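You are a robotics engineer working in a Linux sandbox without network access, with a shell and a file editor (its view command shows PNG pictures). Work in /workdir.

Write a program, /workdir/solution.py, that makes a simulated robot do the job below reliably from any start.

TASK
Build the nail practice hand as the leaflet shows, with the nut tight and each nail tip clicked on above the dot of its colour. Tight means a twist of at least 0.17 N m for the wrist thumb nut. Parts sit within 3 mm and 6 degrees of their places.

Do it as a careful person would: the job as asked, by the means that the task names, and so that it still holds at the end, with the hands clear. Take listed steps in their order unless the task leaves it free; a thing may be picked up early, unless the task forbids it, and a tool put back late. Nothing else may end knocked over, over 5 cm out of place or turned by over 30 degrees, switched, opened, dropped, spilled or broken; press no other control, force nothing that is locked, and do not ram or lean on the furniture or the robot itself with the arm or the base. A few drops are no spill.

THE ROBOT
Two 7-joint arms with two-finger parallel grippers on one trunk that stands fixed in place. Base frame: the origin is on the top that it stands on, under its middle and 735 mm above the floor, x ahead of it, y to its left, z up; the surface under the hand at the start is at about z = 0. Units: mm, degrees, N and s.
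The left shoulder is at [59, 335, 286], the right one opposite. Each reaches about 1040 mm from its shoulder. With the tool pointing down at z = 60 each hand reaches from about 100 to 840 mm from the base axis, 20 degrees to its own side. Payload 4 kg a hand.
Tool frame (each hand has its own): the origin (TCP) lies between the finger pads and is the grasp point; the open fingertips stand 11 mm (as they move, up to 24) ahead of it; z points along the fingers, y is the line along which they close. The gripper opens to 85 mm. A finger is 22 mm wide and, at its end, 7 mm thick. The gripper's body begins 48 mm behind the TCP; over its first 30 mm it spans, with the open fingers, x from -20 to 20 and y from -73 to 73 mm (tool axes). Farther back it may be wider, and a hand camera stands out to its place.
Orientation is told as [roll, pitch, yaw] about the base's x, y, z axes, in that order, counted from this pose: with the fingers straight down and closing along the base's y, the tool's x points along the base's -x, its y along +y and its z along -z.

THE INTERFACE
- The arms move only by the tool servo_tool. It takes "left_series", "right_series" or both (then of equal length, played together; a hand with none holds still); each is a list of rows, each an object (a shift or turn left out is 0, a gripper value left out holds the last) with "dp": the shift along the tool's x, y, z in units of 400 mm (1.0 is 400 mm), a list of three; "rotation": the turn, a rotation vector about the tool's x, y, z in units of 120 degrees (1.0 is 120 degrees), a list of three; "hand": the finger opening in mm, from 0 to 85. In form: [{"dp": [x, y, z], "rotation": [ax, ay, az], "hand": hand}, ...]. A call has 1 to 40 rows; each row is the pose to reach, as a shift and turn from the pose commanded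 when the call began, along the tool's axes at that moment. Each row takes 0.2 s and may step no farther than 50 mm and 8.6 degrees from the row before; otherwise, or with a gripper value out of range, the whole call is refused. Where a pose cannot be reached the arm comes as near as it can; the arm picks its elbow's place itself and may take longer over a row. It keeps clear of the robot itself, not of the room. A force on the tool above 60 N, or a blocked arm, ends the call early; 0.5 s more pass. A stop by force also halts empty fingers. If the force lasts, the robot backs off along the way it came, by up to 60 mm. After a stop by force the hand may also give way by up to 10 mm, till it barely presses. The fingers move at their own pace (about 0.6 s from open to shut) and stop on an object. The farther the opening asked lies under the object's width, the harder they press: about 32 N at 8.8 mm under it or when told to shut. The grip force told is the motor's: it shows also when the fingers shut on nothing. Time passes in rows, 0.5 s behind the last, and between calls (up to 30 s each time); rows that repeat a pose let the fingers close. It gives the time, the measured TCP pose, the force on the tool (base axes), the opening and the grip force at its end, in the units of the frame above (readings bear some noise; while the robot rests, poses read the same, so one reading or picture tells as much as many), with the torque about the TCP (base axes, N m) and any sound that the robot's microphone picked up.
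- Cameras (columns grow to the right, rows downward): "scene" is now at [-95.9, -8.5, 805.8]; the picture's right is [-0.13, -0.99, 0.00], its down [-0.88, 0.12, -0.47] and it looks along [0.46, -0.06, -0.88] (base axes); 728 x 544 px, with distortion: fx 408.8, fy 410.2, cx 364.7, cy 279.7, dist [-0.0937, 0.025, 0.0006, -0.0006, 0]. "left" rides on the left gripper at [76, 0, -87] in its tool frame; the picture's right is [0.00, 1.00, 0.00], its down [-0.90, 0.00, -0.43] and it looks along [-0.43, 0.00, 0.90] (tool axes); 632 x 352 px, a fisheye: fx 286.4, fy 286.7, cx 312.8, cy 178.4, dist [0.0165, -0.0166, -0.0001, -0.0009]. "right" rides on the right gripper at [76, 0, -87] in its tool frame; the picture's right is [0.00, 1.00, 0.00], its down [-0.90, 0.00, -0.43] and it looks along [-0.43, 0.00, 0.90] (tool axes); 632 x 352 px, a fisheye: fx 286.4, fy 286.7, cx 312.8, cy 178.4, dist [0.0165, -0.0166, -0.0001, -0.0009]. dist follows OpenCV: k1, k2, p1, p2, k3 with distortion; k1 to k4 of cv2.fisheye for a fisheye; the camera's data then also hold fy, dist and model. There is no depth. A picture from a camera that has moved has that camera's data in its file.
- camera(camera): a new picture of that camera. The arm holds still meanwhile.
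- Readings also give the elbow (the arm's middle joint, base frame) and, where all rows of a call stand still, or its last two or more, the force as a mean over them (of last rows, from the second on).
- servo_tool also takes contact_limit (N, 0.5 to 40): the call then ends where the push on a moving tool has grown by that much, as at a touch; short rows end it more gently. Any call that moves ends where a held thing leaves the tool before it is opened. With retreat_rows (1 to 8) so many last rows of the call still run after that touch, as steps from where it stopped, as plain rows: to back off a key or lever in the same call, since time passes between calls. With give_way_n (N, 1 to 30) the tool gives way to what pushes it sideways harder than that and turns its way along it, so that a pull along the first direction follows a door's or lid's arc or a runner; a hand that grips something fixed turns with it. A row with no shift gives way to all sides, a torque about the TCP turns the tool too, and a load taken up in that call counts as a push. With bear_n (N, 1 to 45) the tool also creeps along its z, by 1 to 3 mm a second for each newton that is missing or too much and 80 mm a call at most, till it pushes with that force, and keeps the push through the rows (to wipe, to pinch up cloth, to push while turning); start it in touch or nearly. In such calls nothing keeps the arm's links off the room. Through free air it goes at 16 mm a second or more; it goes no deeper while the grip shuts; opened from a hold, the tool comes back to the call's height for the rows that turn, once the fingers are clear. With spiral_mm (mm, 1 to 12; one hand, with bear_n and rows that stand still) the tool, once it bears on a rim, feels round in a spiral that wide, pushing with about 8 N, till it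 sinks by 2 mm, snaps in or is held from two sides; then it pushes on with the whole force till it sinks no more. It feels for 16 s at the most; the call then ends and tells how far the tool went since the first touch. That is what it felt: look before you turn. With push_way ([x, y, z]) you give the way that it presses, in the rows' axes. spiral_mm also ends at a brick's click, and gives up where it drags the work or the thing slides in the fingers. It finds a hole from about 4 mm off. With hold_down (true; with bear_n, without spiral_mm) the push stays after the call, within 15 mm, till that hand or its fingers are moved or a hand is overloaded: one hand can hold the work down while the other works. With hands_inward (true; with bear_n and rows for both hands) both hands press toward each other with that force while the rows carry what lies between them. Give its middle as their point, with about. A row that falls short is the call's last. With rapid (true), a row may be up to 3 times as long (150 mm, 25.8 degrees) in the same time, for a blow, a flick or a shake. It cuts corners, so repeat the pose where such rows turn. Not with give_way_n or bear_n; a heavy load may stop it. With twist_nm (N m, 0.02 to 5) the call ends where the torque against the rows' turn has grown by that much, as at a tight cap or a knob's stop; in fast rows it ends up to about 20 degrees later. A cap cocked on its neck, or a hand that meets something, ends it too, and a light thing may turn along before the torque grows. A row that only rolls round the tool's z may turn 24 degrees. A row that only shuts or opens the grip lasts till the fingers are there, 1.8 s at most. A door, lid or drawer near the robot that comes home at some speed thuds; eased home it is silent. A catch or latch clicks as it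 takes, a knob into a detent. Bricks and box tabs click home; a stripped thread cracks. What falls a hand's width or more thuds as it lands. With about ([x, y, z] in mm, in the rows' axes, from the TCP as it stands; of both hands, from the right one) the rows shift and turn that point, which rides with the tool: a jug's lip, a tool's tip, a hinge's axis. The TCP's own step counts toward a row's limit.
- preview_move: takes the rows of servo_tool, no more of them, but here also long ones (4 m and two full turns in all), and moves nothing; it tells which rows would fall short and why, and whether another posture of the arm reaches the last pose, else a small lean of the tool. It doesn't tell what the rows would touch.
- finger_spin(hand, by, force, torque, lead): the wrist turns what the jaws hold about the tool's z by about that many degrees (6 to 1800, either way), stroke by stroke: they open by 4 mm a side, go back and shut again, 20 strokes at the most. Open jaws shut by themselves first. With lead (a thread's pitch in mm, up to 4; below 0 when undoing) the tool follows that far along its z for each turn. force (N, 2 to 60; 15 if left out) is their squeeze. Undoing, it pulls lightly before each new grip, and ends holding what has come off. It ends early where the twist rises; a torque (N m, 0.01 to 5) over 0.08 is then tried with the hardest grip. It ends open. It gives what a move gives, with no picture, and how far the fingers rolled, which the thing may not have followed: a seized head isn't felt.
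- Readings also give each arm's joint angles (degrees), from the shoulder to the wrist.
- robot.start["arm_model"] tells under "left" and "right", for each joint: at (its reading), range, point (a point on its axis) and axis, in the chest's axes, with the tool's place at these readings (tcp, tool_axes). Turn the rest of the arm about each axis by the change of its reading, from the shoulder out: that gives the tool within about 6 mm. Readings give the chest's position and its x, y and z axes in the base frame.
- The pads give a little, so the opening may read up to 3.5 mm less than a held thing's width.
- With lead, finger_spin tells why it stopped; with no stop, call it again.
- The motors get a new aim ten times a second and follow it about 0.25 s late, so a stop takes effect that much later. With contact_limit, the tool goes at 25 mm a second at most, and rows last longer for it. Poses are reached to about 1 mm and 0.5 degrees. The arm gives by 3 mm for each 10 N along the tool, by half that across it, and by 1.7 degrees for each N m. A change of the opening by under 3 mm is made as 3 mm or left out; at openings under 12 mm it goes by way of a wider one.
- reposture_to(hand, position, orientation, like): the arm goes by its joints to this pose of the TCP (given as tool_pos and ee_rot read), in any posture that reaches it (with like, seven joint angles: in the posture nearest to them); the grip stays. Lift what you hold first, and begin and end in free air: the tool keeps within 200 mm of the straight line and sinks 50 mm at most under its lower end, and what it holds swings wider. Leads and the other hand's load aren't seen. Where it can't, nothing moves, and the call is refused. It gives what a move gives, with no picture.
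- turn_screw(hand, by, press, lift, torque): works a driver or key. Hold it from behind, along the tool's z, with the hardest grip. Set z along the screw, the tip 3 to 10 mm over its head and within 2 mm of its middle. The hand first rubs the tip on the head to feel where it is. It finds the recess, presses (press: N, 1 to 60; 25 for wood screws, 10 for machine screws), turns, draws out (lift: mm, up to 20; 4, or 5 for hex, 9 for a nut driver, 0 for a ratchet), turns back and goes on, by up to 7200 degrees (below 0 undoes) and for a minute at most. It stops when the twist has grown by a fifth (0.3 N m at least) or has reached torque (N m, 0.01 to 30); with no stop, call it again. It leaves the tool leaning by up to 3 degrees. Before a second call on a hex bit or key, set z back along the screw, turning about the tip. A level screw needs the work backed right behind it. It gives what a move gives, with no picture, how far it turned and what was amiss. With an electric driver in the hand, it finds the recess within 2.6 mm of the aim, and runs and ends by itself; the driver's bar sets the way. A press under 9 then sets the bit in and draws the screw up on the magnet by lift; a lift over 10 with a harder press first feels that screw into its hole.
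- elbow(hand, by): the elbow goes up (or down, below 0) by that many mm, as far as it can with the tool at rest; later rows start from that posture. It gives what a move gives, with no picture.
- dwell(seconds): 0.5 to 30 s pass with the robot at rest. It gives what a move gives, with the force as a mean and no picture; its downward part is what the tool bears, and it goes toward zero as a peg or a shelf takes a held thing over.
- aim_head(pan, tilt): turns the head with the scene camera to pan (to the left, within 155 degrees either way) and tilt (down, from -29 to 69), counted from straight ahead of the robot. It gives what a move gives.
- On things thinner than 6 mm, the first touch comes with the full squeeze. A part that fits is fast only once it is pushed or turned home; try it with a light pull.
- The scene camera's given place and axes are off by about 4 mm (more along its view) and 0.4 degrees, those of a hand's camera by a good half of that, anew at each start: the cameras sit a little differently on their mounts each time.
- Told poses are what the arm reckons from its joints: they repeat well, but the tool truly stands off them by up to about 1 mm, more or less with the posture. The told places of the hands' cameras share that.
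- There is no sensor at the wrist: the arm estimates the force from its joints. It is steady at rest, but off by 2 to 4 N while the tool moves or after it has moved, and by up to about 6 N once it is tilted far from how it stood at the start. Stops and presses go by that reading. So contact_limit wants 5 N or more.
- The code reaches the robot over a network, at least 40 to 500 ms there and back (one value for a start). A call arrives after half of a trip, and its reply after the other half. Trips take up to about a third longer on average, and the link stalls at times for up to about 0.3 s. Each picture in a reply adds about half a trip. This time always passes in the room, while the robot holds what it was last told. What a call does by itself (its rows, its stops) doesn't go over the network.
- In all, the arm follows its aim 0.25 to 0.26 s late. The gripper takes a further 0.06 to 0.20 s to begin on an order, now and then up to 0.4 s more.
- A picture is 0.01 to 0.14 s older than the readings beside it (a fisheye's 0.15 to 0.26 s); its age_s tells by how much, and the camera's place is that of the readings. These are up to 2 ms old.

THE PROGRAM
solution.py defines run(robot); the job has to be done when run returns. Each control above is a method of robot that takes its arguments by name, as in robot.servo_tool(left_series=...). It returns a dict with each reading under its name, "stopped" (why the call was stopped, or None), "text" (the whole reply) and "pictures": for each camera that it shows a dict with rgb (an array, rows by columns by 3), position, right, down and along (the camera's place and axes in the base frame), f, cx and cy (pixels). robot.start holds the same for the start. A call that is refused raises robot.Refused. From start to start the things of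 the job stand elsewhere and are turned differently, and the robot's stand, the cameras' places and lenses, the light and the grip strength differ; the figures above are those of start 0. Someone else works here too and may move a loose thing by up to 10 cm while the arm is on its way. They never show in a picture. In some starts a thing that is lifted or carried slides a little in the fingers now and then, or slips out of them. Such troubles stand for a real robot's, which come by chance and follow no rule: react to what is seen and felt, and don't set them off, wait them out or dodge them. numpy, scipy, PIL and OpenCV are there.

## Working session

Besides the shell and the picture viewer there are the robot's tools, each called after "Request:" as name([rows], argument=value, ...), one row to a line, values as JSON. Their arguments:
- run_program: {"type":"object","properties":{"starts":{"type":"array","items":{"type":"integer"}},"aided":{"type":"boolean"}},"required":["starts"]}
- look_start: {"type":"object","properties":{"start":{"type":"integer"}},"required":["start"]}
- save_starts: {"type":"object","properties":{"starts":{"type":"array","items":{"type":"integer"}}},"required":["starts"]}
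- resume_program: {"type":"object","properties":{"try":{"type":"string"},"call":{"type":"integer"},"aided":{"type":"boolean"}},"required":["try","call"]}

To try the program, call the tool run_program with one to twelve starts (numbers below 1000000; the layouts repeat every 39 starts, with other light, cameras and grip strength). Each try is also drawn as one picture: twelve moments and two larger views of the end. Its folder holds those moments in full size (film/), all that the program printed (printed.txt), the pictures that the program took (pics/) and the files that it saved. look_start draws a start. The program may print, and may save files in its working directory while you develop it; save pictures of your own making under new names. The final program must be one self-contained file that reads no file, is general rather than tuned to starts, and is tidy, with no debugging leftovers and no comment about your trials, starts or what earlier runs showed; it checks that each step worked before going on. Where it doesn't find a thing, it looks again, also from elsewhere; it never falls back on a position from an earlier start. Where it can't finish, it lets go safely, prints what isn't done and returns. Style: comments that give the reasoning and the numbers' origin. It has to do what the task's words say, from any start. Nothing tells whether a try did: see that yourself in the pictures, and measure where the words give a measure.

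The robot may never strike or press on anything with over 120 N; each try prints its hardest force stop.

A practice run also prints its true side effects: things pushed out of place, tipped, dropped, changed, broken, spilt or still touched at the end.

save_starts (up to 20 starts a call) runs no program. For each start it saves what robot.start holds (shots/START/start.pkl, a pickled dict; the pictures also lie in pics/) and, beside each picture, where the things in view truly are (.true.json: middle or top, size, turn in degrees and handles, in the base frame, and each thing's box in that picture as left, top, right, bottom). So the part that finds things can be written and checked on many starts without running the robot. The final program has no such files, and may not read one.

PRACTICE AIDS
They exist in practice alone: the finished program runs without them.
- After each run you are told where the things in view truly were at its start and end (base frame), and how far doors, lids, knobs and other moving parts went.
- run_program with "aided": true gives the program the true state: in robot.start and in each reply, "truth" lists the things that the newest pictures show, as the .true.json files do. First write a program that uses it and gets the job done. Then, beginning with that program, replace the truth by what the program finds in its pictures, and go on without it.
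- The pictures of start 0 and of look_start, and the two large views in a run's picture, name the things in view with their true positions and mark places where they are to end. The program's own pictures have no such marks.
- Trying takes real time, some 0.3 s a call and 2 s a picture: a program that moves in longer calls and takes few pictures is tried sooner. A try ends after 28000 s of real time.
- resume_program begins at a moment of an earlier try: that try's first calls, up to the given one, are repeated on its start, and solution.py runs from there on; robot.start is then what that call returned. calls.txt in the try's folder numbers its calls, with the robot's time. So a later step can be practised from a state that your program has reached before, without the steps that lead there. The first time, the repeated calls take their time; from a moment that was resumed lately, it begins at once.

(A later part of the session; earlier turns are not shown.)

```bash
cd /workdir && cat src/10_geometry.py src/20_vision.py
```

```text
# --------------------------------------------------------------------------
# Geometry (mm and degrees throughout)
# --------------------------------------------------------------------------
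UP = np.array([0.0, 0.0, 1.0])
FINGERS_DOWN = np.diag([-1.0, 1.0, -1.0])  # tool axes at orientation [0, 0, 0]


def wrap(angle):
    return (angle + 180.0) % 360.0 - 180.0


def toward(angle):
    """Level unit vector."""
    return np.array([np.cos(np.radians(angle)), np.sin(np.radians(angle)), 0.0])


def bearing(v):
    return np.degrees(np.arctan2(v[1], v[0]))


def turn_z(angle):
    c, s = toward(angle)[:2]
    return np.array([[c, -s, 0.0], [s, c, 0.0], [0.0, 0.0, 1.0]])


def turn_y(angle):
    c, s = toward(angle)[:2]
    return np.array([[c, 0.0, s], [0.0, 1.0, 0.0], [-s, 0.0, c]])


class Pose:
    """A rigid frame: origin p and axes R (as columns)."""

    def __init__(self, p, R):
        self.p, self.R = np.array(p, float), np.array(R, float)

    def __mul__(self, other):
        return Pose(self.p + self.R @ other.p, self.R @ other.R)

    def inverse(self):
        return Pose(-self.R.T @ self.p, self.R.T)

    def out(self, points):
        """Points of this frame, told in the outer frame."""
        return np.asarray(points, float) @ self.R.T + self.p

    def into(self, points):
        return (np.asarray(points, float) - self.p) @ self.R

    def shifted(self, shift):
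        return Pose(self.p + shift, self.R)

    def raised(self, height):
        return self.shifted(height * UP)

    def nudged(self, step):
        """Shifted by step[:3] and turned by step[3:] about its own origin, in outer axes."""
        return Pose(self.p + step[:3], Rotation.from_rotvec(step[3:], degrees=True).as_matrix() @ self.R)

    def step_to(self, other):
        return np.r_[other.p - self.p, Rotation.from_matrix(other.R @ self.R.T).as_rotvec(degrees=True)]

    @property
    def yaw(self):
        """Turn about the vertical, read off the y axis: that one stays level in a tool that leans."""
        return wrap(bearing(self.R[:, 1]) - 90.0)

    @property
    def tilt(self):
        return np.degrees(np.arccos(np.clip(self.R[2, 2], -1, 1)))


def between(start, goal, step, turn=7.0, most=1000):
    """Poses on the straight way to the goal, at most `step` mm and `turn` degrees apart."""
    way = start.step_to(goal)
    count = int(np.clip(np.ceil(max(np.linalg.norm(way[:3]) / step, np.linalg.norm(way[3:]) / turn)), 1, most))
    return [start.nudged(way * (k + 1) / count) for k in range(count)]


def flat(x, y, z, yaw=0.0):
    """Pose of a thing that lies level."""
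    return Pose((x, y, z), turn_z(yaw))


HALF_TURN = flat(0, 0, 0, 180)


def levelled(pose, z=None):
    return flat(*pose.p[:2], pose.p[2] if z is None else z, pose.yaw)


def differ(first, second, shift, turn):
    """Whether two poses differ by more than so many millimetres or degrees, seen from above."""
    return np.linalg.norm((first.p - second.p)[:2]) > shift or abs(wrap(first.yaw - second.yaw)) > turn


def tool_pose(p, heading, lean=0.0):
    """The tool with its camera on the side `heading`, pointing `lean` degrees out to that side.

    The line along which the jaws close always stays level.
    """
    return Pose(p, turn_z(heading + 180.0) @ turn_y(lean) @ FINGERS_DOWN)


def heading_and_lean(tool):
    return wrap(tool.yaw + 180.0), np.degrees(np.arctan2(tool.R[2, 0], -tool.R[2, 2]))


def box_distance(points, low, high):
    """Signed distance from an axis-parallel box, below zero inside."""
    d = np.maximum(np.asarray(low) - points, points - np.asarray(high))
    return np.linalg.norm(np.maximum(d, 0), axis=-1) + np.minimum(d.max(axis=-1), 0)


def outside(pose, size, points):
    """How far points lie outside a slab, seen from above."""
    return box_distance(pose.into(points)[..., :2], -np.array(size) / 2, np.array(size) / 2)


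def post_distance(points, centre, radius, height):
    """Signed distance from an upright cylinder that stands on the table."""
    d = np.stack([np.linalg.norm(points[..., :2] - centre, axis=-1) - radius, points[..., 2] - height], -1)
    return np.linalg.norm(np.maximum(d, 0), axis=-1) + np.minimum(d.max(axis=-1), 0)


# --------------------------------------------------------------------------
# Seeing: pictures, and fitting a known shape to the edges in them
# --------------------------------------------------------------------------
OWN = (0, 0, 0)  # as a tint: whatever tells the piece's own colour from its surroundings
ANY = (1, 1, 1)  # as a tint: any change from the surroundings, for a white thing on white with shaded sides


class Solid:
    """A convex piece of a thing, given by points; a flat one is a mark on a face (a hole, a dot).

    `tint` holds the weights of red, green and blue whose sum rises on stepping into its outline;
    pieces of one tint merge into one outline. Without a tint it only hides what lies behind it.
    """

    def __init__(self, points, tint=None, weight=1.0):
        self.points, self.tint, self.weight = np.array(points, float), tint, weight
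        self.planes = None
        if np.ptp(self.points[:, 2]) > 0:
            hull = ConvexHull(self.points)
            self.points, self.planes = self.points[hull.vertices], np.unique(hull.equations.round(6), axis=0)
        self.low, self.high = self.points.min(0), self.points.max(0)

    def distance(self, points):
        """Below zero inside; rather too small off the corners."""
        return (points @ self.planes[:, :3].T + self.planes[:, 3]).max(1)

    def rim(self, eye, spacing):
        """Points along the outline as seen from `eye`, and the outline's outward normals in space."""
        rays = self.points - eye
        axis = rays.mean(0) / np.linalg.norm(rays.mean(0))
        across = np.cross(axis, np.eye(3)[np.argmin(np.abs(axis))])
        seen = (rays @ np.stack([across, np.cross(axis, across)], 1)) / (rays @ axis)[:, None]
        corners = self.points[cv2.convexHull(np.float32(1000 * seen), returnPoints=False)[:, 0]]
        sides = np.roll(corners, -1, 0) - corners
        normals = np.cross(sides, corners - eye)
        lengths = np.linalg.norm(normals, axis=1)
        normals /= lengths[:, None] + 1e-9
        normals *= np.sign(np.sum(normals * (corners - self.points.mean(0))))
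        ends = np.cumsum(lengths) / np.linalg.norm(rays.mean(0))
        count = max(int(ends[-1] / spacing), 12)
        along = (np.arange(count) + 0.5) * ends[-1] / count
        k = np.searchsorted(ends, along)
        share = 1 - (ends[k] - along) / np.diff(ends, prepend=0)[k]
        return corners[k] + share[:, None] * sides[k], normals[k]

    def crossed(self, eye, points, behind=False, margin=0.0):
        """Whether it lies between the eye and each point; with `behind`, anywhere on that line of sight."""
        if self.planes is None:
            return np.zeros(len(points), bool)
        height = self.planes[:, :3] @ eye + self.planes[:, 3] - margin
        slope = (points - eye) @ self.planes[:, :3].T
        cuts = -height / np.where(np.abs(slope) < 1e-9, 1e-9, slope)
        enters = np.where(slope < 0, cuts, 0).max(1)
        leaves = np.where(slope >= 0, cuts, np.inf).min(1)
        return (enters < leaves) & (behind | (enters < 1 - (1.0 + 2 * margin) / np.linalg.norm(points - eye, axis=1)))


def circle(x, y, z, radius, count=24):
    return np.array([(x, y, z) + radius * toward(angle) for angle in np.arange(count) * 360 / count])


def prism(outline, bottom, top):
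    return np.array([(x, y, z) for x, y, *_ in outline for z in (bottom, top)])


def oblong(x, y, width, length, corner=0.0):
    """Outline of a rectangle with rounded corners."""
    arcs = np.array([toward(angle)[:2] for angle in range(9, 360, 18)])
    return (x, y) + corner * arcs + np.sign(arcs) * (width / 2 - corner, length / 2 - corner)


def jaw_solids(opening):
    """The jaws as the hand camera sees them, in the tool frame."""
    tip, inner = fingertip_reach(opening), opening / 2
    pad = [(x, inner + y, tip - z) for x in (-11, 11) for y, z in ((0, 0), (7.5, 0), (0, 39), (13, 39))]
    link = [(x, y, z) for x in (-19, 19) for y, z in
            ((inner + 2, tip - 40), (inner + 30, tip - 48), (8, -85), (70, -85))]
    return [Solid(np.array(points) * (1, side, 1)) for points in (pad, link) for side in (1, -1)]


class Picture:
    """A picture with its camera. `blinds` are (pose, solids) of things known to block the view."""

    def __init__(self, data, mount=np.zeros(6), blinds=()):
        self.rgb, self.blinds = np.float32(data["rgb"]), list(blinds)
        self.focal, self.centre = np.array([data["f"], data["fy"]]), np.array([data["cx"], data["cy"]])
        self.bend, self.fisheye = np.array(data["dist"]), data["model"] == "fisheye"
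        axes = Rotation.from_matrix(np.array([data["right"], data["down"], data["along"]]).T)
        self.told = Pose(data["position"], axes.as_matrix())
        self.remount(mount)

    def remount(self, mount):
        self.camera = self.told * flat(0, 0, 0).nudged(mount)

    def behind(self, blinds):
        """The same picture with more things in the way."""
        twin = copy.copy(self)
        twin.blinds = self.blinds + list(blinds)
        return twin

    def without(self, solids):
        """The same picture, for looking at a thing that is among its blinds."""
        twin = copy.copy(self)
        twin.blinds = [blind for blind in self.blinds if blind[1] is not solids]
        return twin

    def pixels(self, points):
        q = self.camera.into(points)
        off_axis = np.hypot(q[..., 0], q[..., 1]) + 1e-9
        angle = np.minimum(np.arctan2(off_axis, q[..., 2]), 1.3)
        if self.fisheye:
            radius = angle * np.polyval(np.r_[self.bend[::-1], 1], angle ** 2)
        else:  # the tangential terms shift by under a pixel and are left out
            radius = np.tan(angle) * np.polyval(np.r_[self.bend[[4, 1, 0]], 1], np.minimum(np.tan(angle) ** 2, 2))
        return q[..., :2] * (radius / off_axis)[..., None] * self.focal + self.centre

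    def colours(self, pixels):
        """Colours at a two-dimensional array of pixel places."""
        return cv2.remap(self.rgb, np.float32(pixels), None, cv2.INTER_LINEAR, borderMode=cv2.BORDER_REPLICATE)

    def frames(self, pixels, margin=3):
        inside = ((pixels > margin) & (pixels < np.array(self.rgb.shape[1::-1]) - 1 - margin)).all(-1)
        if self.fisheye:  # black beyond the lens's circle
            inside &= np.linalg.norm(pixels - self.centre, axis=-1) < 308 - margin
        return inside

    def shows(self, points, margin=1.5):
        clear = self.frames(self.pixels(points))
        for pose, solids in self.blinds:
            for solid in solids:
                clear &= ~solid.crossed(pose.into(self.camera.p), pose.into(points), margin=margin)
        return clear

    def scale_at(self, point):
        """Millimetres a pixel."""
        return np.linalg.norm(point - self.camera.p) / self.focal[0]


class TopView:
    """A picture laid out on a level square: x along the columns, y along the rows."""

    def __init__(self, picture, centre, size, step):
        self.step, self.corner = step, np.array(centre, float) - (size / 2, size / 2, 0)
        count = int(size / step) + 1
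        pixels = picture.pixels(self.place(np.stack(np.meshgrid(np.arange(count), np.arange(count)), -1)))
        self.rgb = picture.colours(pixels)
        coarse = np.arange(0, count + 5, 6)  # hidden parts are found on a coarser grid, to save time
        places = self.place(np.stack(np.meshgrid(coarse, coarse), -1))
        shown = picture.shows(places.reshape(-1, 3)).reshape(places.shape[:2])
        self.shown = np.kron(shown, np.ones((6, 6), bool))[3:count + 3, 3:count + 3] & picture.frames(pixels)

    def place(self, cells):
        cells = np.asarray(cells, float)
        return self.corner + self.step * np.concatenate([cells, 0 * cells[..., :1]], -1)

    def cell(self, points):
        return (np.asarray(points)[..., :2] - self.corner[:2]) / self.step

    def blurred(self, image, width):
        return cv2.GaussianBlur(np.float32(image), (0, 0), width / self.step)


@dataclass
class Edges:
    """Points of a shape's outline and the edges found next to them in one picture."""
    picture: Picture
    points: np.ndarray  # in the shape's frame
    found: np.ndarray  # pixels
    normals: np.ndarray  # outward, in the picture
    weights: np.ndarray  # 0 where there is no edge
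    pieces: np.ndarray  # which solid each point belongs to
    hidden: int  # how many more points are out of sight

    def misses(self, pose):
        return np.sum((self.picture.pixels(pose.out(self.points)) - self.found) * self.normals, 1)


def find_edges(picture, solids, pose, reach):
    """Look up to `reach` pixels to both sides of the outline for a step in each piece's tint."""
    eye, scale = pose.into(picture.camera.p), picture.scale_at(pose.p)
    points, outward, pieces = [np.zeros((0, 3))], [np.zeros((0, 3))], []
    for k, solid in enumerate(solids):
        edge_on = solid.high[2] - solid.low[2] < 1 and abs(eye[2] - solid.low[2]) < 0.3 * np.linalg.norm(eye)
        if solid.tint is not None and not edge_on:
            rim, normals = solid.rim(eye, max(3 * scale, np.ptp(solid.points) / 25))
            free = np.ones(len(rim), bool)
            for other in solids:
                if other is not solid:
                    merges = other.tint == solid.tint
                    free &= ~other.crossed(eye, rim + merges * scale * normals, behind=merges)
            points.append(rim[free])
            outward.append(normals[free])
            pieces += [k] * free.sum()
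    points, outward, pieces = np.vstack(points), np.vstack(outward), np.array(pieces, int)
    shown = picture.shows(pose.out(points), margin=1.0 + scale)
    points, outward, pieces = points[shown], outward[shown], pieces[shown]
    if len(points) < 6:
        return None
    pixels = picture.pixels(pose.out(points))
    normals = picture.pixels(pose.out(points + 0.1 * outward)) - pixels
    normals /= np.linalg.norm(normals, axis=1, keepdims=True)
    offsets = np.arange(-round(reach) - 2, round(reach) + 2.1, 0.5)
    lines = pixels[:, None] + offsets[:, None] * normals[:, None]
    sideways = normals[:, None, ::-1] * (1, -1)
    colours = sum(picture.colours(lines + k * sideways) for k in (-1, 0, 1)) / 3
    tints = np.array([solids[k].tint for k in pieces], float)
    for k in set(pieces):
        if solids[k].tint == OWN:
            its = pieces == k
            inner = picture.pixels(pose.out((points[its] + solids[k].points.mean(0)) / 2))
            contrast = np.median(picture.colours(inner[None])[0], 0) - colours[its, -3:].mean(1)
            contrast -= 0.94 * contrast.mean(1, keepdims=True)  # shade changes brightness more than hue
            tints[its] = contrast / (np.linalg.norm(contrast, axis=1, keepdims=True) + 0.5)
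    signal = np.einsum("nsc,nc->ns", colours, tints)
    if solids[0].tint == ANY:
        change = colours - colours[:, -3:].mean(1, keepdims=True)
        change -= 0.85 * change.mean(2, keepdims=True)
        signal = 200 * np.log1p(np.linalg.norm(change, axis=2) / 30)
    fall = -2 * ndimage.gaussian_filter1d(signal, 1.5, order=1, mode="nearest")
    peaks = (fall >= np.roll(fall, 1, 1)) & (fall > np.roll(fall, -1, 1)) & (np.abs(offsets) <= reach + 1)
    liking = np.where(peaks, fall, 0) * np.exp(-0.5 * (offsets / reach) ** 2)
    k, n = np.clip(liking.argmax(1), 1, len(offsets) - 2), np.arange(len(points))
    before, peak, after = fall[n, k - 1], fall[n, k], fall[n, k + 1]
    place = offsets[k] + 0.25 * (after - before) / np.maximum(2 * peak - before - after, 1e-3)
    # Tints are scaled so that grain makes steps of about 1 a pixel, and clear edges 5 or more.
    weights = np.clip((peak - 1.5) / 4, 0, 1) * peaks[n, k] * [solids[k].weight for k in pieces]
    return Edges(picture, points, pixels + place[:, None] * normals, normals, weights, pieces, int((~shown).sum()))


@dataclass
class Fit:
    pose: Pose
    match: float = 0.0  # share of the visible outline that lies on an edge, 0 to 1
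    seen: float = 0.0  # share of the outline that is visible
    scatter: float = 1.0  # of the edges about the outline, in pixels
    edges: list = field(default_factory=list)


def fit(pictures, solids, guess, spread, reach=4.0, axes=np.eye(3)):
    """Shift and turn a shape until its outline lies on the edges of the pictures.

    `spread` tells how far it may be from the guess (3 shifts and 3 turns, along `axes`);
    `reach` (mm) how far from the outline edges are looked for at first.
    """
    # Bright colours bleed outward by up to a pixel, so each tint's outline may also swell as a whole.
    tints = sorted({solid.tint for solid in solids if solid.tint is not None})
    spread = np.r_[np.maximum(spread, 1e-3), [0.25] * len(tints)]

    def moved(step):
        return guess.nudged(np.r_[axes @ step[:3], axes @ step[3:6]])

    step = np.zeros(len(spread))
    for share in (1.0, 1.0, 0.6, 0.3, 0.0, 0.0):
        reaches = [max(share * reach / picture.scale_at(guess.p), 2.0) for picture in pictures]
        sets = [find_edges(picture, solids, moved(step), r) for picture, r in zip(pictures, reaches)]
        sets = [edges for edges in sets if edges]
        if not sets:
            return Fit(guess)
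        weights = np.concatenate([edges.weights for edges in sets])
        pieces = [solids[k] for edges in sets for k in edges.pieces]
        swells = np.array([6 + tints.index(piece.tint) for piece in pieces])

        def misses(step):
            pose = moved(step)
            return np.concatenate([edges.misses(pose) for edges in sets]) + step[swells]

        miss = misses(step)
        slopes = np.stack([misses(step + 0.05 * e) - miss for e in np.eye(len(step))], 1) / 0.05
        for _ in range(3):  # Gauss-Newton; an edge far from the others' consensus counts less and less
            trust = weights / (1 + (miss / (0.5 * max(reaches))) ** 2) ** 2
            step = step - np.linalg.solve((slopes.T * trust) @ slopes + np.diag(spread ** -2.0),
                                          (slopes.T * trust) @ miss + step / spread ** 2)
            miss = misses(step)
    return Fit(moved(step), match=weights @ np.exp(-0.5 * miss ** 2) / sum(piece.weight for piece in pieces),
               seen=len(pieces) / (len(pieces) + sum(edges.hidden for edges in sets)),
               scatter=np.sqrt((weights @ np.minimum(miss ** 2, 0.5) + 0.5) / (weights.sum() + 1)), edges=sets)
```

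```bash
cd /workdir && cat src/25_parts.py src/50_cell.py
```

```text
# --------------------------------------------------------------------------
# The kit, as measured in calibrated pictures. Each frame has its origin under the part's middle;
# fingers and nail tips point along -y.
# --------------------------------------------------------------------------
SKIN, HOLE, WHITE = (1.07, -0.43, -0.43), (-0.3, -0.1, 0.0), (-0.4, 0.0, 0.7)
DARK, GREEN = (-0.1, -0.3, -0.1), (-0.6, 1.0, -0.4)

HAND_OUTLINE = np.array([
    (21.8, 52.9), (9.8, 59.0), (-14.1, 59.1), (-21.9, 57.3), (-29.8, 50.5), (-34.0, 41.8), (-38.6, 28.6),
    (-46.0, 0.1), (-48.4, -24.8), (-48.3, -40.7), (-44.7, -46.5), (-40.0, -49.8), (-20.1, -55.8), (6.9, -59.2),
    (29.9, -54.5), (36.1, -48.3), (43.3, -28.3), (49.8, -2.0), (47.9, 9.0), (39.2, 26.6), (29.4, 42.5)])
BLOCK_OUTLINE = np.vstack([HAND_OUTLINE[:8], [(-48.6, -25.8), (26.9, -25.8), (26.9, 46.6)]])
PIN_HOLES = np.array([(-8.2, -6.8), (-4.2, 33.1)])  # in palm and back alike; the second takes the stud
LEDGE, BLOCK_TOP, BACK_TOP = 12.0, 24.0, 12.0  # the fingers lie on the palm's ledge, the back on its block
PEG_TOP, RING_TOP, NAIL_BED, TENON_TOP, FINGER_AXIS = 23.5, 10.0, 10.5, 12.0, 8.0
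RING_FROM_END, TENON_FROM_END, SOCKET = 8.2, 12.6, 4.0  # the socket lies off the tip's middle, to its blunt end

FINGER_SIZES = {"thumb": (71.0, 21.7), "finger": (89.1, 17.6), "long finger": (103.1, 17.8),
                "little finger": (75.0, 15.4)}
# From the thumb to the little finger: kind, peg on the palm, direction, dot on the rest.
DIGITS = [("thumb", (38.7, 0.1), 55.9, (85.7, 6.8)), ("finger", (26.7, -44.9), 20.9, (46.7, -81.4)),
          ("long finger", (5.7, -48.9), 5.9, (4.6, -104.7)), ("finger", (-16.3, -45.9), -9.1, (-42.1, -87.1)),
          ("little finger", (-38.3, -38.8), -26.1, (-83.0, -59.6))]
# Middle and spread of each colour's hue under all sorts of light; white has none.
HUES = {"red": (1.5, 7.5), "pink": (329.0, 25.0), "purple": (279.0, 25.0), "teal": (176.0, 20.0)}
TIPS = [f"{colour} tip" for colour in (*HUES, "white")]
LARGE = ["palm", "back"]
KIT = ["palm", *(kind for kind, *_ in DIGITS), "back", "nut", *TIPS]

REST_SIZE, REST_TOP, GUIDE_TOP, STUD_TOP = (196.0, 232.0), 14.0, 47.0, 62.0
PALM_ON_REST = flat(-11.7, 46.5, REST_TOP)
TRAY_SIZE, TRAY_FLOOR, TRAY_RIM = (280.0, 240.0), 4.0, 9.0

# The leaflet stands like an easel. Its print, in brightness 0 to 9, in squares of 20 mm from the top down:
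LEAFLET_PRINT = """777777777777777999998 899757998778998799987 998999999999999999897 832369766897677986787
                   511268555785557866667 643487656887669866688 899978888999999988888 899757999999999856558
                   999999888996555525328 985799676673324635328 777887555875438622217 877778887999999622337"""
LEAFLET_FOOT, LEAFLET_SLOPE, LEAFLET_TOP = -96.0, 0.64, 265.0


def ring_of(kind):
    return np.array([0.0, FINGER_SIZES[kind][0] / 2 - RING_FROM_END, 0.0])


def tenon_of(kind):
    return np.array([0.0, TENON_FROM_END - FINGER_SIZES[kind][0] / 2, 0.0])


def rolled(pose, angle):
    """A finger's pose after rolling about its long axis."""
    return pose * Pose(FINGER_AXIS * UP, turn_y(angle)) * flat(0, 0, -FINGER_AXIS)


def finger_shape(kind):
    length, width = FINGER_SIZES[kind]
    ring, tenon, end = ring_of(kind)[1], tenon_of(kind)[1], -length / 2

    def section(y, breadth, height):
        return [(side * across * breadth / 2, y, up * height) for side in (1, -1)
                for across, up in ((0.87, 0.0), (1.0, 0.57), (0.68, 0.85), (0.25, 1.0))]

    knuckles = ring - 12.5 - 0.15 * length, ring + 14.2 - 0.56 * length
    return [Solid(prism(circle(0, ring, 0, 9.2), 0, RING_TOP), SKIN),
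            Solid(section(ring - 6, 12.3 + 0.16 * width, 10.3) + section(knuckles[0], width, 16.3)
                  + section(knuckles[1], 0.98 * width, 16.5) + section(end + 18, 0.91 * width, 11.3), SKIN),
            Solid(section(end + 18, 0.91 * width, 11.0) + section(end + 7, 0.86 * width, NAIL_BED)
                  + section(end + 2, 0.7 * width, 9.0) + section(end, 0.43 * width, 6.5), SKIN),
            *(Solid(circle(0, ring, z, 3.3), HOLE, 2.0) for z in (0, RING_TOP)),
            Solid(prism(oblong(0, tenon, 5.1, 8.1), TENON_TOP - 0.5, TENON_TOP), WHITE, 2.0)]


def tip_shape(tint):
    """An egg, blunt toward the knuckle, with upright sides under a dome."""
    half = [(1.3, 12.2), (3.4, 11.5), (5.2, 9.65), (6.6, 6.1), (7.1, 1.0), (6.55, -4.05), (5.3, -8.1),
            (3.85, -10.65), (1.65, -12.2)]
    return [Solid([(side * x * across, y * along, z) for x, y in half for side in (1, -1) for across, along, z in
                   ((0.98, 0.98, 0.0), (1.0, 1.0, 4.8), (0.8, 0.88, 6.6), (0.3, 0.5, 8.0))], tint)]


def rest_shape():
    solids = [Solid(prism(oblong(0, 0, *REST_SIZE, 16), 0, REST_TOP), DARK, 0.5)]
    solids += [Solid(circle(*dot, REST_TOP, 5.0), OWN, 2.0) for *_, dot in DIGITS]
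    for kind, _, direction, dot in DIGITS:  # a cradle with two cheeks lies 21 mm short of each dot
        cradle = prism(oblong(0, 21, FINGER_SIZES[kind][1] + 7, 14), REST_TOP, REST_TOP + LEDGE + 6)
        solids.append(Solid(flat(*dot, 0, direction).out(cradle)))
    return solids + [Solid(PALM_ON_REST.out(prism(circle(*hole, 0, 3.0, 8), 0, top - REST_TOP)))
                     for hole, top in zip(PIN_HOLES, (GUIDE_TOP, STUD_TOP))]


def rim_shape():
    width, length = TRAY_SIZE
    bars = [oblong(side * (width / 2 - 2.5), 0, 5, length - 12) for side in (1, -1)]
    bars += [oblong(0, side * (length / 2 - 2.5), width - 12, 5) for side in (1, -1)]
    bars += [circle(a * (width / 2 - 8), b * (length / 2 - 8), 0, 6, 8) for a in (1, -1) for b in (1, -1)]
    return [Solid(prism(bar, 0, TRAY_RIM)) for bar in bars]


SHAPES = {
    "rest": rest_shape(),
    "rim": rim_shape(),
    "robot": [*(Solid(prism(circle(60, y, 0, 62, 12), 0, 330)) for y in (-330, 330)),  # the arms' posts and the mast
              Solid(prism(circle(0, 0, 0, 55, 12), 0, 62)), Solid(prism(oblong(10, 0, 140, 56), 60, 114))],
    **{kind: [Solid(prism(oblong(0, 0, *TRAY_SIZE, 12), 0, TRAY_RIM), tint)]
       for kind, tint in (("green tray", GREEN), ("grey tray", DARK))},
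    "leaflet": [Solid([(x, y, z) for x in (-210, 210) for y, z in (
        (LEAFLET_FOOT, 0), (LEAFLET_FOOT + LEAFLET_SLOPE * LEAFLET_TOP, LEAFLET_TOP), (100, LEAFLET_TOP), (100, 0))])],
    "palm": [Solid(prism(HAND_OUTLINE, 0, LEDGE), SKIN), Solid(prism(BLOCK_OUTLINE, 0, BLOCK_TOP), SKIN),
             *(Solid(circle(*hole, BLOCK_TOP, 3.3), HOLE, 2.0) for hole in PIN_HOLES),
             *(Solid(np.vstack([prism(circle(*peg, 0, 2.85, 12), LEDGE, PEG_TOP - 1.5),
                                circle(*peg, PEG_TOP, 1.9, 12)]), WHITE) for _, peg, *_ in DIGITS)],
    "back": [Solid(prism(HAND_OUTLINE, 0, BACK_TOP), SKIN),
             *(Solid(circle(*hole, BACK_TOP, 3.3), HOLE, 2.0) for hole in PIN_HOLES)],
    "stud": [Solid(np.vstack([circle(0, 0, 0, 3.5), circle(0, 0, 12.0, 2.6)]), HOLE)],  # where it stands out of the back
    "nut": [Solid(prism(circle(0, 0, 0, 12.2), 0, 14.0), DARK), Solid(circle(0, 0, 14.0, 3.15), HOLE, 2.0)],
    **{kind: finger_shape(kind) for kind in FINGER_SIZES},
    **{kind: tip_shape(ANY if kind == "white tip" else OWN) for kind in TIPS},
}


@dataclass(eq=False)
class Part:
    kind: str
    pose: Pose  # in the base frame; of a held part in the tool's
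    score: float = 1.0  # how well it matched when it was last seen
    either_way: bool = True  # a nail tip's ends are nearly alike, so a closer look may turn it round
    askew: bool = False  # it has fallen, and doesn't lie flat on the ground as the kit's parts do
    roll: float = 0.0  # of a fallen finger or tip about its long axis; the pose leaves this out

    @property
    def overturned(self):
        return abs(self.roll) > 45

    def lie_askew(self, pose):
        self.askew = True
        self.roll = np.degrees(np.arctan2(-pose.R[2, 0], pose.R[2, 2])) if self.kind in FINGER_SIZES else self.roll
        self.pose = rolled(pose, -self.roll) if self.kind in FINGER_SIZES else pose


@dataclass(eq=False)
class Seat:
    """A part's place on the hand."""
    kind: str
    pose: Pose  # in the rest's frame
    base: "Seat"  # the part that carries it; None for the rest's own pins
    focus: np.ndarray  # the points that have to be in sight for fitting it, in the part's frame
    depth: float  # how far pin or peg enter it
    fast: bool = False  # the part is on, and tight or clicked if it has to be


@functools.cache
def points_of(kind):
    return np.vstack([solid.points for solid in SHAPES[kind]])


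@functools.cache
def footprint(kind):
    """Points round a part's outline, at a height that meets the rims and all other parts."""
    corners = points_of(kind)[:, :2]
    corners = corners[ConvexHull(corners).vertices]
    rim = np.vstack([np.linspace(a, b, int(np.linalg.norm(b - a) / 7) + 1, endpoint=False)
                     for a, b in zip(corners, np.roll(corners, -1, 0))])
    return np.c_[rim, np.full(len(rim), 4.5)]


# --------------------------------------------------------------------------
# What is known about the table
# --------------------------------------------------------------------------
class Cell:
    def __init__(self, robot):
        self.robot, self.readings = robot, robot.start
        self.arms = [Arm(self, side) for side in SIDES]
        self.leaflet = self.rest = self.bounds = None
        self.trays, self.loose, self.stock_taken = [], [], False
        self.seats, self.built = [], []
        self.mirages = []  # sightings that a close look or the jaws have not borne out
        self.last_seen = {}  # where each kind of part went missing
        self.astray = set()  # kinds of which a part may have fallen: it can lie any way up, and on top of anything
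        self.taken_from = None  # where the part in hand was lying
        self.snaps = 0
        self.upset = False  # something has gone wrong, so things may not be where they were

    def call(self, name, **arguments):
        try:
            self.readings = getattr(self.robot, name)(**arguments)
        except self.robot.Refused as refusal:
            raise Trouble(f"{name} was refused: {refusal}") from None
        self.snaps += bool(re.search("heard:.*snap", self.readings["text"]))
        return self.readings

    def forget(self, part, mirage=False):
        self.loose.remove(part)
        self.last_seen[part.kind] = part.pose.p
        self.mirages += [part] * mirage

    def is_mirage(self, part):
        """One wrong sighting may have been a true one that was moved since; two at one place are not."""
        return sum(each.kind == part.kind and not differ(each.pose, part.pose, 5, 180) for each in self.mirages) >= 2

    def wanted(self):
        """How many parts of each kind are still to go on."""
        return Counter(KIT) - Counter(seat.kind for seat in self.built)

    def other_than(self, arm):
        return self.arms[arm is self.arms[0]]

    def things(self, but=None):
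        """(pose, solids) of all that lies on the table."""
        things = [(tray.pose, SHAPES["rim"]) for tray in self.trays]
        things += [(part.pose, SHAPES[part.kind]) for part in self.loose if part is not but]
        things += [(self.rest * part.pose, SHAPES[part.kind]) for part in self.built if part is not but]
        return things if but == "rest" else things + [(self.rest, SHAPES["rest"])]

    def ground(self, point):
        if outside(self.rest, REST_SIZE, point) < 0:
            return REST_TOP
        return TRAY_FLOOR if any(outside(tray.pose, TRAY_SIZE, point) < 0 for tray in self.trays) else 0.0

    def mark_bounds(self):
        """Furniture stands round the table. The room near the kit and the shoulders is known to be free."""
        slabs = [self.rest] + [tray.pose for tray in self.trays]
        corners = [pose.out(prism(oblong(0, 0, *TRAY_SIZE)[::5], 0, 0)) for pose in slabs]
        spots = [circle(*p, 220, 8) for p in np.vstack(corners + [part.pose.p for part in self.loose])]
        spots += [circle(*shoulder_of(side), 90, 8) for side in SIDES]
        self.bounds = ConvexHull(np.vstack(spots)[:, :2]).equations

    def beyond_bounds(self, points):
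        return (points[..., :2] @ self.bounds[:, :2].T + self.bounds[:, 2]).max(-1)

    def distance_to_leaflet(self, points):
        if self.leaflet is None:
            return np.full(len(points), np.inf)
        return SHAPES["leaflet"][0].distance(self.leaflet.into(points))

    def is_open(self, points, margin):
        """For each point, whether it lies over open table."""
        points = points * (1, 1, 0) + UP
        distances = [solid.distance(points) for solid in SHAPES["robot"]] + [self.distance_to_leaflet(points)]
        return (np.min(distances, 0) > margin) & (self.beyond_bounds(points) < -40)

    def distance_to_room(self, points, side):
        """For the arm's bulk: table, walls, the head's mast, the other arm's post, leaflet and furniture."""
        distances = [points[:, 2] + 8, SIDE_LIMIT - np.abs(points[:, 1]), post_distance(points, (0, 0), 53, 62),
                     box_distance(points, (-60, -28, 60), (79, 28, 114)),
                     box_distance(points, (-150, -25, 100), (15, 25, 900)),
                     post_distance(points, shoulder_of(side)[:2] * (1, -1), 70, 400), self.distance_to_leaflet(points)]
        if self.bounds is not None:
            distances.append(np.maximum(-self.beyond_bounds(points), points[:, 2] - FURNITURE_TOP))
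        return np.min(distances, 0)

    def distance_to_work(self, points):
        """From the room that the finished hand and its nut take up."""
        if self.rest is None:
            return np.full(len(points), np.inf)
        palm, stud = (self.rest * PALM_ON_REST).out([(0, 0, 0), (*PIN_HOLES[1], 0)])[:, :2]
        return np.minimum(post_distance(points, palm, 60, REST_TOP + BLOCK_TOP + BACK_TOP),
                          post_distance(points, stud, 13, STUD_TOP + 3))

    def passing_height(self, point):
        """Jaws and load travel at least so high: over the loose parts, and near the rest over its stud."""
        away = 0 if self.rest is None else outside(self.rest, REST_SIZE, point)
        return 6 + np.interp(away, [80, 160], [STUD_TOP, TRAY_FLOOR + PEG_TOP])

    def gap(self, points, but=None):
        """The least distance of the points from anything on the table, up to 10 mm."""
        least = 10.0
        for pose, solids in self.things(but):
            local = pose.into(points)
            low, high = local.min(0) - least, local.max(0) + least
            for solid in solids:
                if solid.planes is not None and (solid.low < high).all() and (solid.high > low).all():
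                    least = min(least, solid.distance(local).min())
        return least

    def photo(self, arm):
        data = self.robot.camera(camera=arm.side)["pictures"][arm.side]
        arm.glare += 0.2 * ((data["rgb"][:230, 100:-100, 1] >= 250).mean() - arm.glare)  # the part above the jaws
        blinds = [(each.pose, jaw_solids(each.opening)) for each in self.arms]
        blinds += [(self.leaflet, SHAPES["leaflet"]), (flat(0, 0, 0), SHAPES["robot"])]
        return Picture(data, arm.mount, blinds + ([(arm.pose * arm.held.pose, SHAPES[arm.held.kind])] if arm.held else []))

    def two_views(self, arm, hover, points, opening=None):
        """Pictures from straight above the points and then from `hover`: together they also tell heights."""
        heading, middle = toward(heading_and_lean(hover)[0]), points.mean(0)
        over = middle + heading * max(((points - middle) @ heading).max() - 18, 0)  # the picture ends soon on that side
        pictures = []
        for share, lift in itertools.product((1.0, 0.5), (0, 35)):
            above = hover.shifted(share * (over - hover.out(CAMERA_ON_TOOL)) * (1, 1, 0)).raised(lift)
            above = above.raised(max(self.passing_height(above.p) - arm.lowest(above, opening or arm.opening), 0))
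            if np.isfinite(arm.discomfort(above, opening or arm.opening)) and self.reach(arm, above, opening):
                pictures.append(self.photo(arm))
                break
        self.go(arm, hover, opening)
        return pictures + [self.photo(arm)]

    def masked(self, pictures, point, but):
        """The pictures without what the things round the point hide."""
        near = [(pose, solids) for pose, solids in self.things(but) if np.linalg.norm(pose.p - point) < 260]
        return [picture.behind(near) for picture in pictures]

    def measure(self, pictures, part, guess, spread, reach, **options):
        return fit(self.masked(pictures, guess.p, part), SHAPES[part.kind], guess, spread, reach, **options)

    def reach(self, arm, tool, opening=None):
        """Travel, with the other arm out of the way. Gives whether the arm got there."""
        self.other_than(arm).park()
        for _ in range(2):
            if arm.is_twisted:
                arm.park()
            arrived = arm.travel(tool, opening)
            if not arm.is_twisted:
                break
        return arrived

    def go(self, arm, tool, opening=None):
        if not self.reach(arm, tool, opening):
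            arm.setbacks.append(tool.R)
            raise Trouble(f"the {arm.side} arm finds no way to {tool.p.round()}")

    def viewpoint(self, arm, point, distance, headings):
        """(cost, tool pose) that shows the point from as straight above as the arm manages."""
        best = np.inf, None
        for heading, slant, off_tool in itertools.product(headings, (0, 15, -15, 30, 45, 55), (12, 25)):
            # The line of sight slants out from the vertical, and lies `off_tool` degrees off the tool's z.
            tool = tool_pose((0, 0, 0), heading, slant + off_tool)
            sight = np.sin(np.radians(slant)) * toward(heading) - np.cos(np.radians(slant)) * UP
            tool = tool.shifted(point - distance * sight - tool.out(CAMERA_ON_TOOL))
            cost = abs(slant) / 5 + abs(wrap(heading - heading_and_lean(arm.aim)[0])) / 120
            if cost < best[0] and arm.lowest(tool, WIDE_OPEN) > self.passing_height(tool.p) + 10:
                best = min(best, (cost + arm.discomfort(tool), tool), key=lambda pair: pair[0])
        return best

    def look_at(self, point, distance):
        """A picture of the point by the arm that gets there more easily; None if neither does."""
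        views = [(arm, *self.viewpoint(arm, point, distance, range(0, 360, 30))) for arm in self.arms]
        arm, _, tool = min(views, key=lambda view: view[1] + np.linalg.norm(view[0].pose.p - point) / 250)
        return self.photo(arm) if tool and self.reach(arm, tool, WIDE_OPEN) else None

    def check_rest(self, pictures):
        """Measure the rest. A view that shows little of it only confirms its place."""
        pictures = self.masked(pictures, self.rest.p, "rest")
        found = fit(pictures, SHAPES["rest"], self.rest, level_spread(3, 1.0, 1.5), reach=5)
        if found.match < 0.75:
            found = best_of([found, fit_near(pictures, SHAPES["rest"], self.rest)])
        print("  rest", show(found.pose), f"{found.match:.2f} {found.seen:.2f}", tru("practice hand rest", self.rest.p))  # DEV
        if found.match < 0.5:
            raise Trouble("the rest is not where it was")
        if found.match > 0.75 or differ(found.pose, self.rest, 5, 2):
            self.rest = levelled(found.pose, 0)
        return found

    def confirm_rest(self, pictures):
        """The rest's pose as these pictures have it, provided that the plans made for it still hold."""
        before, found = self.rest, self.check_rest(pictures)
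        if differ(self.rest, before, 12, 5):
            raise Trouble("the rest has been moved")
        return found.pose
```

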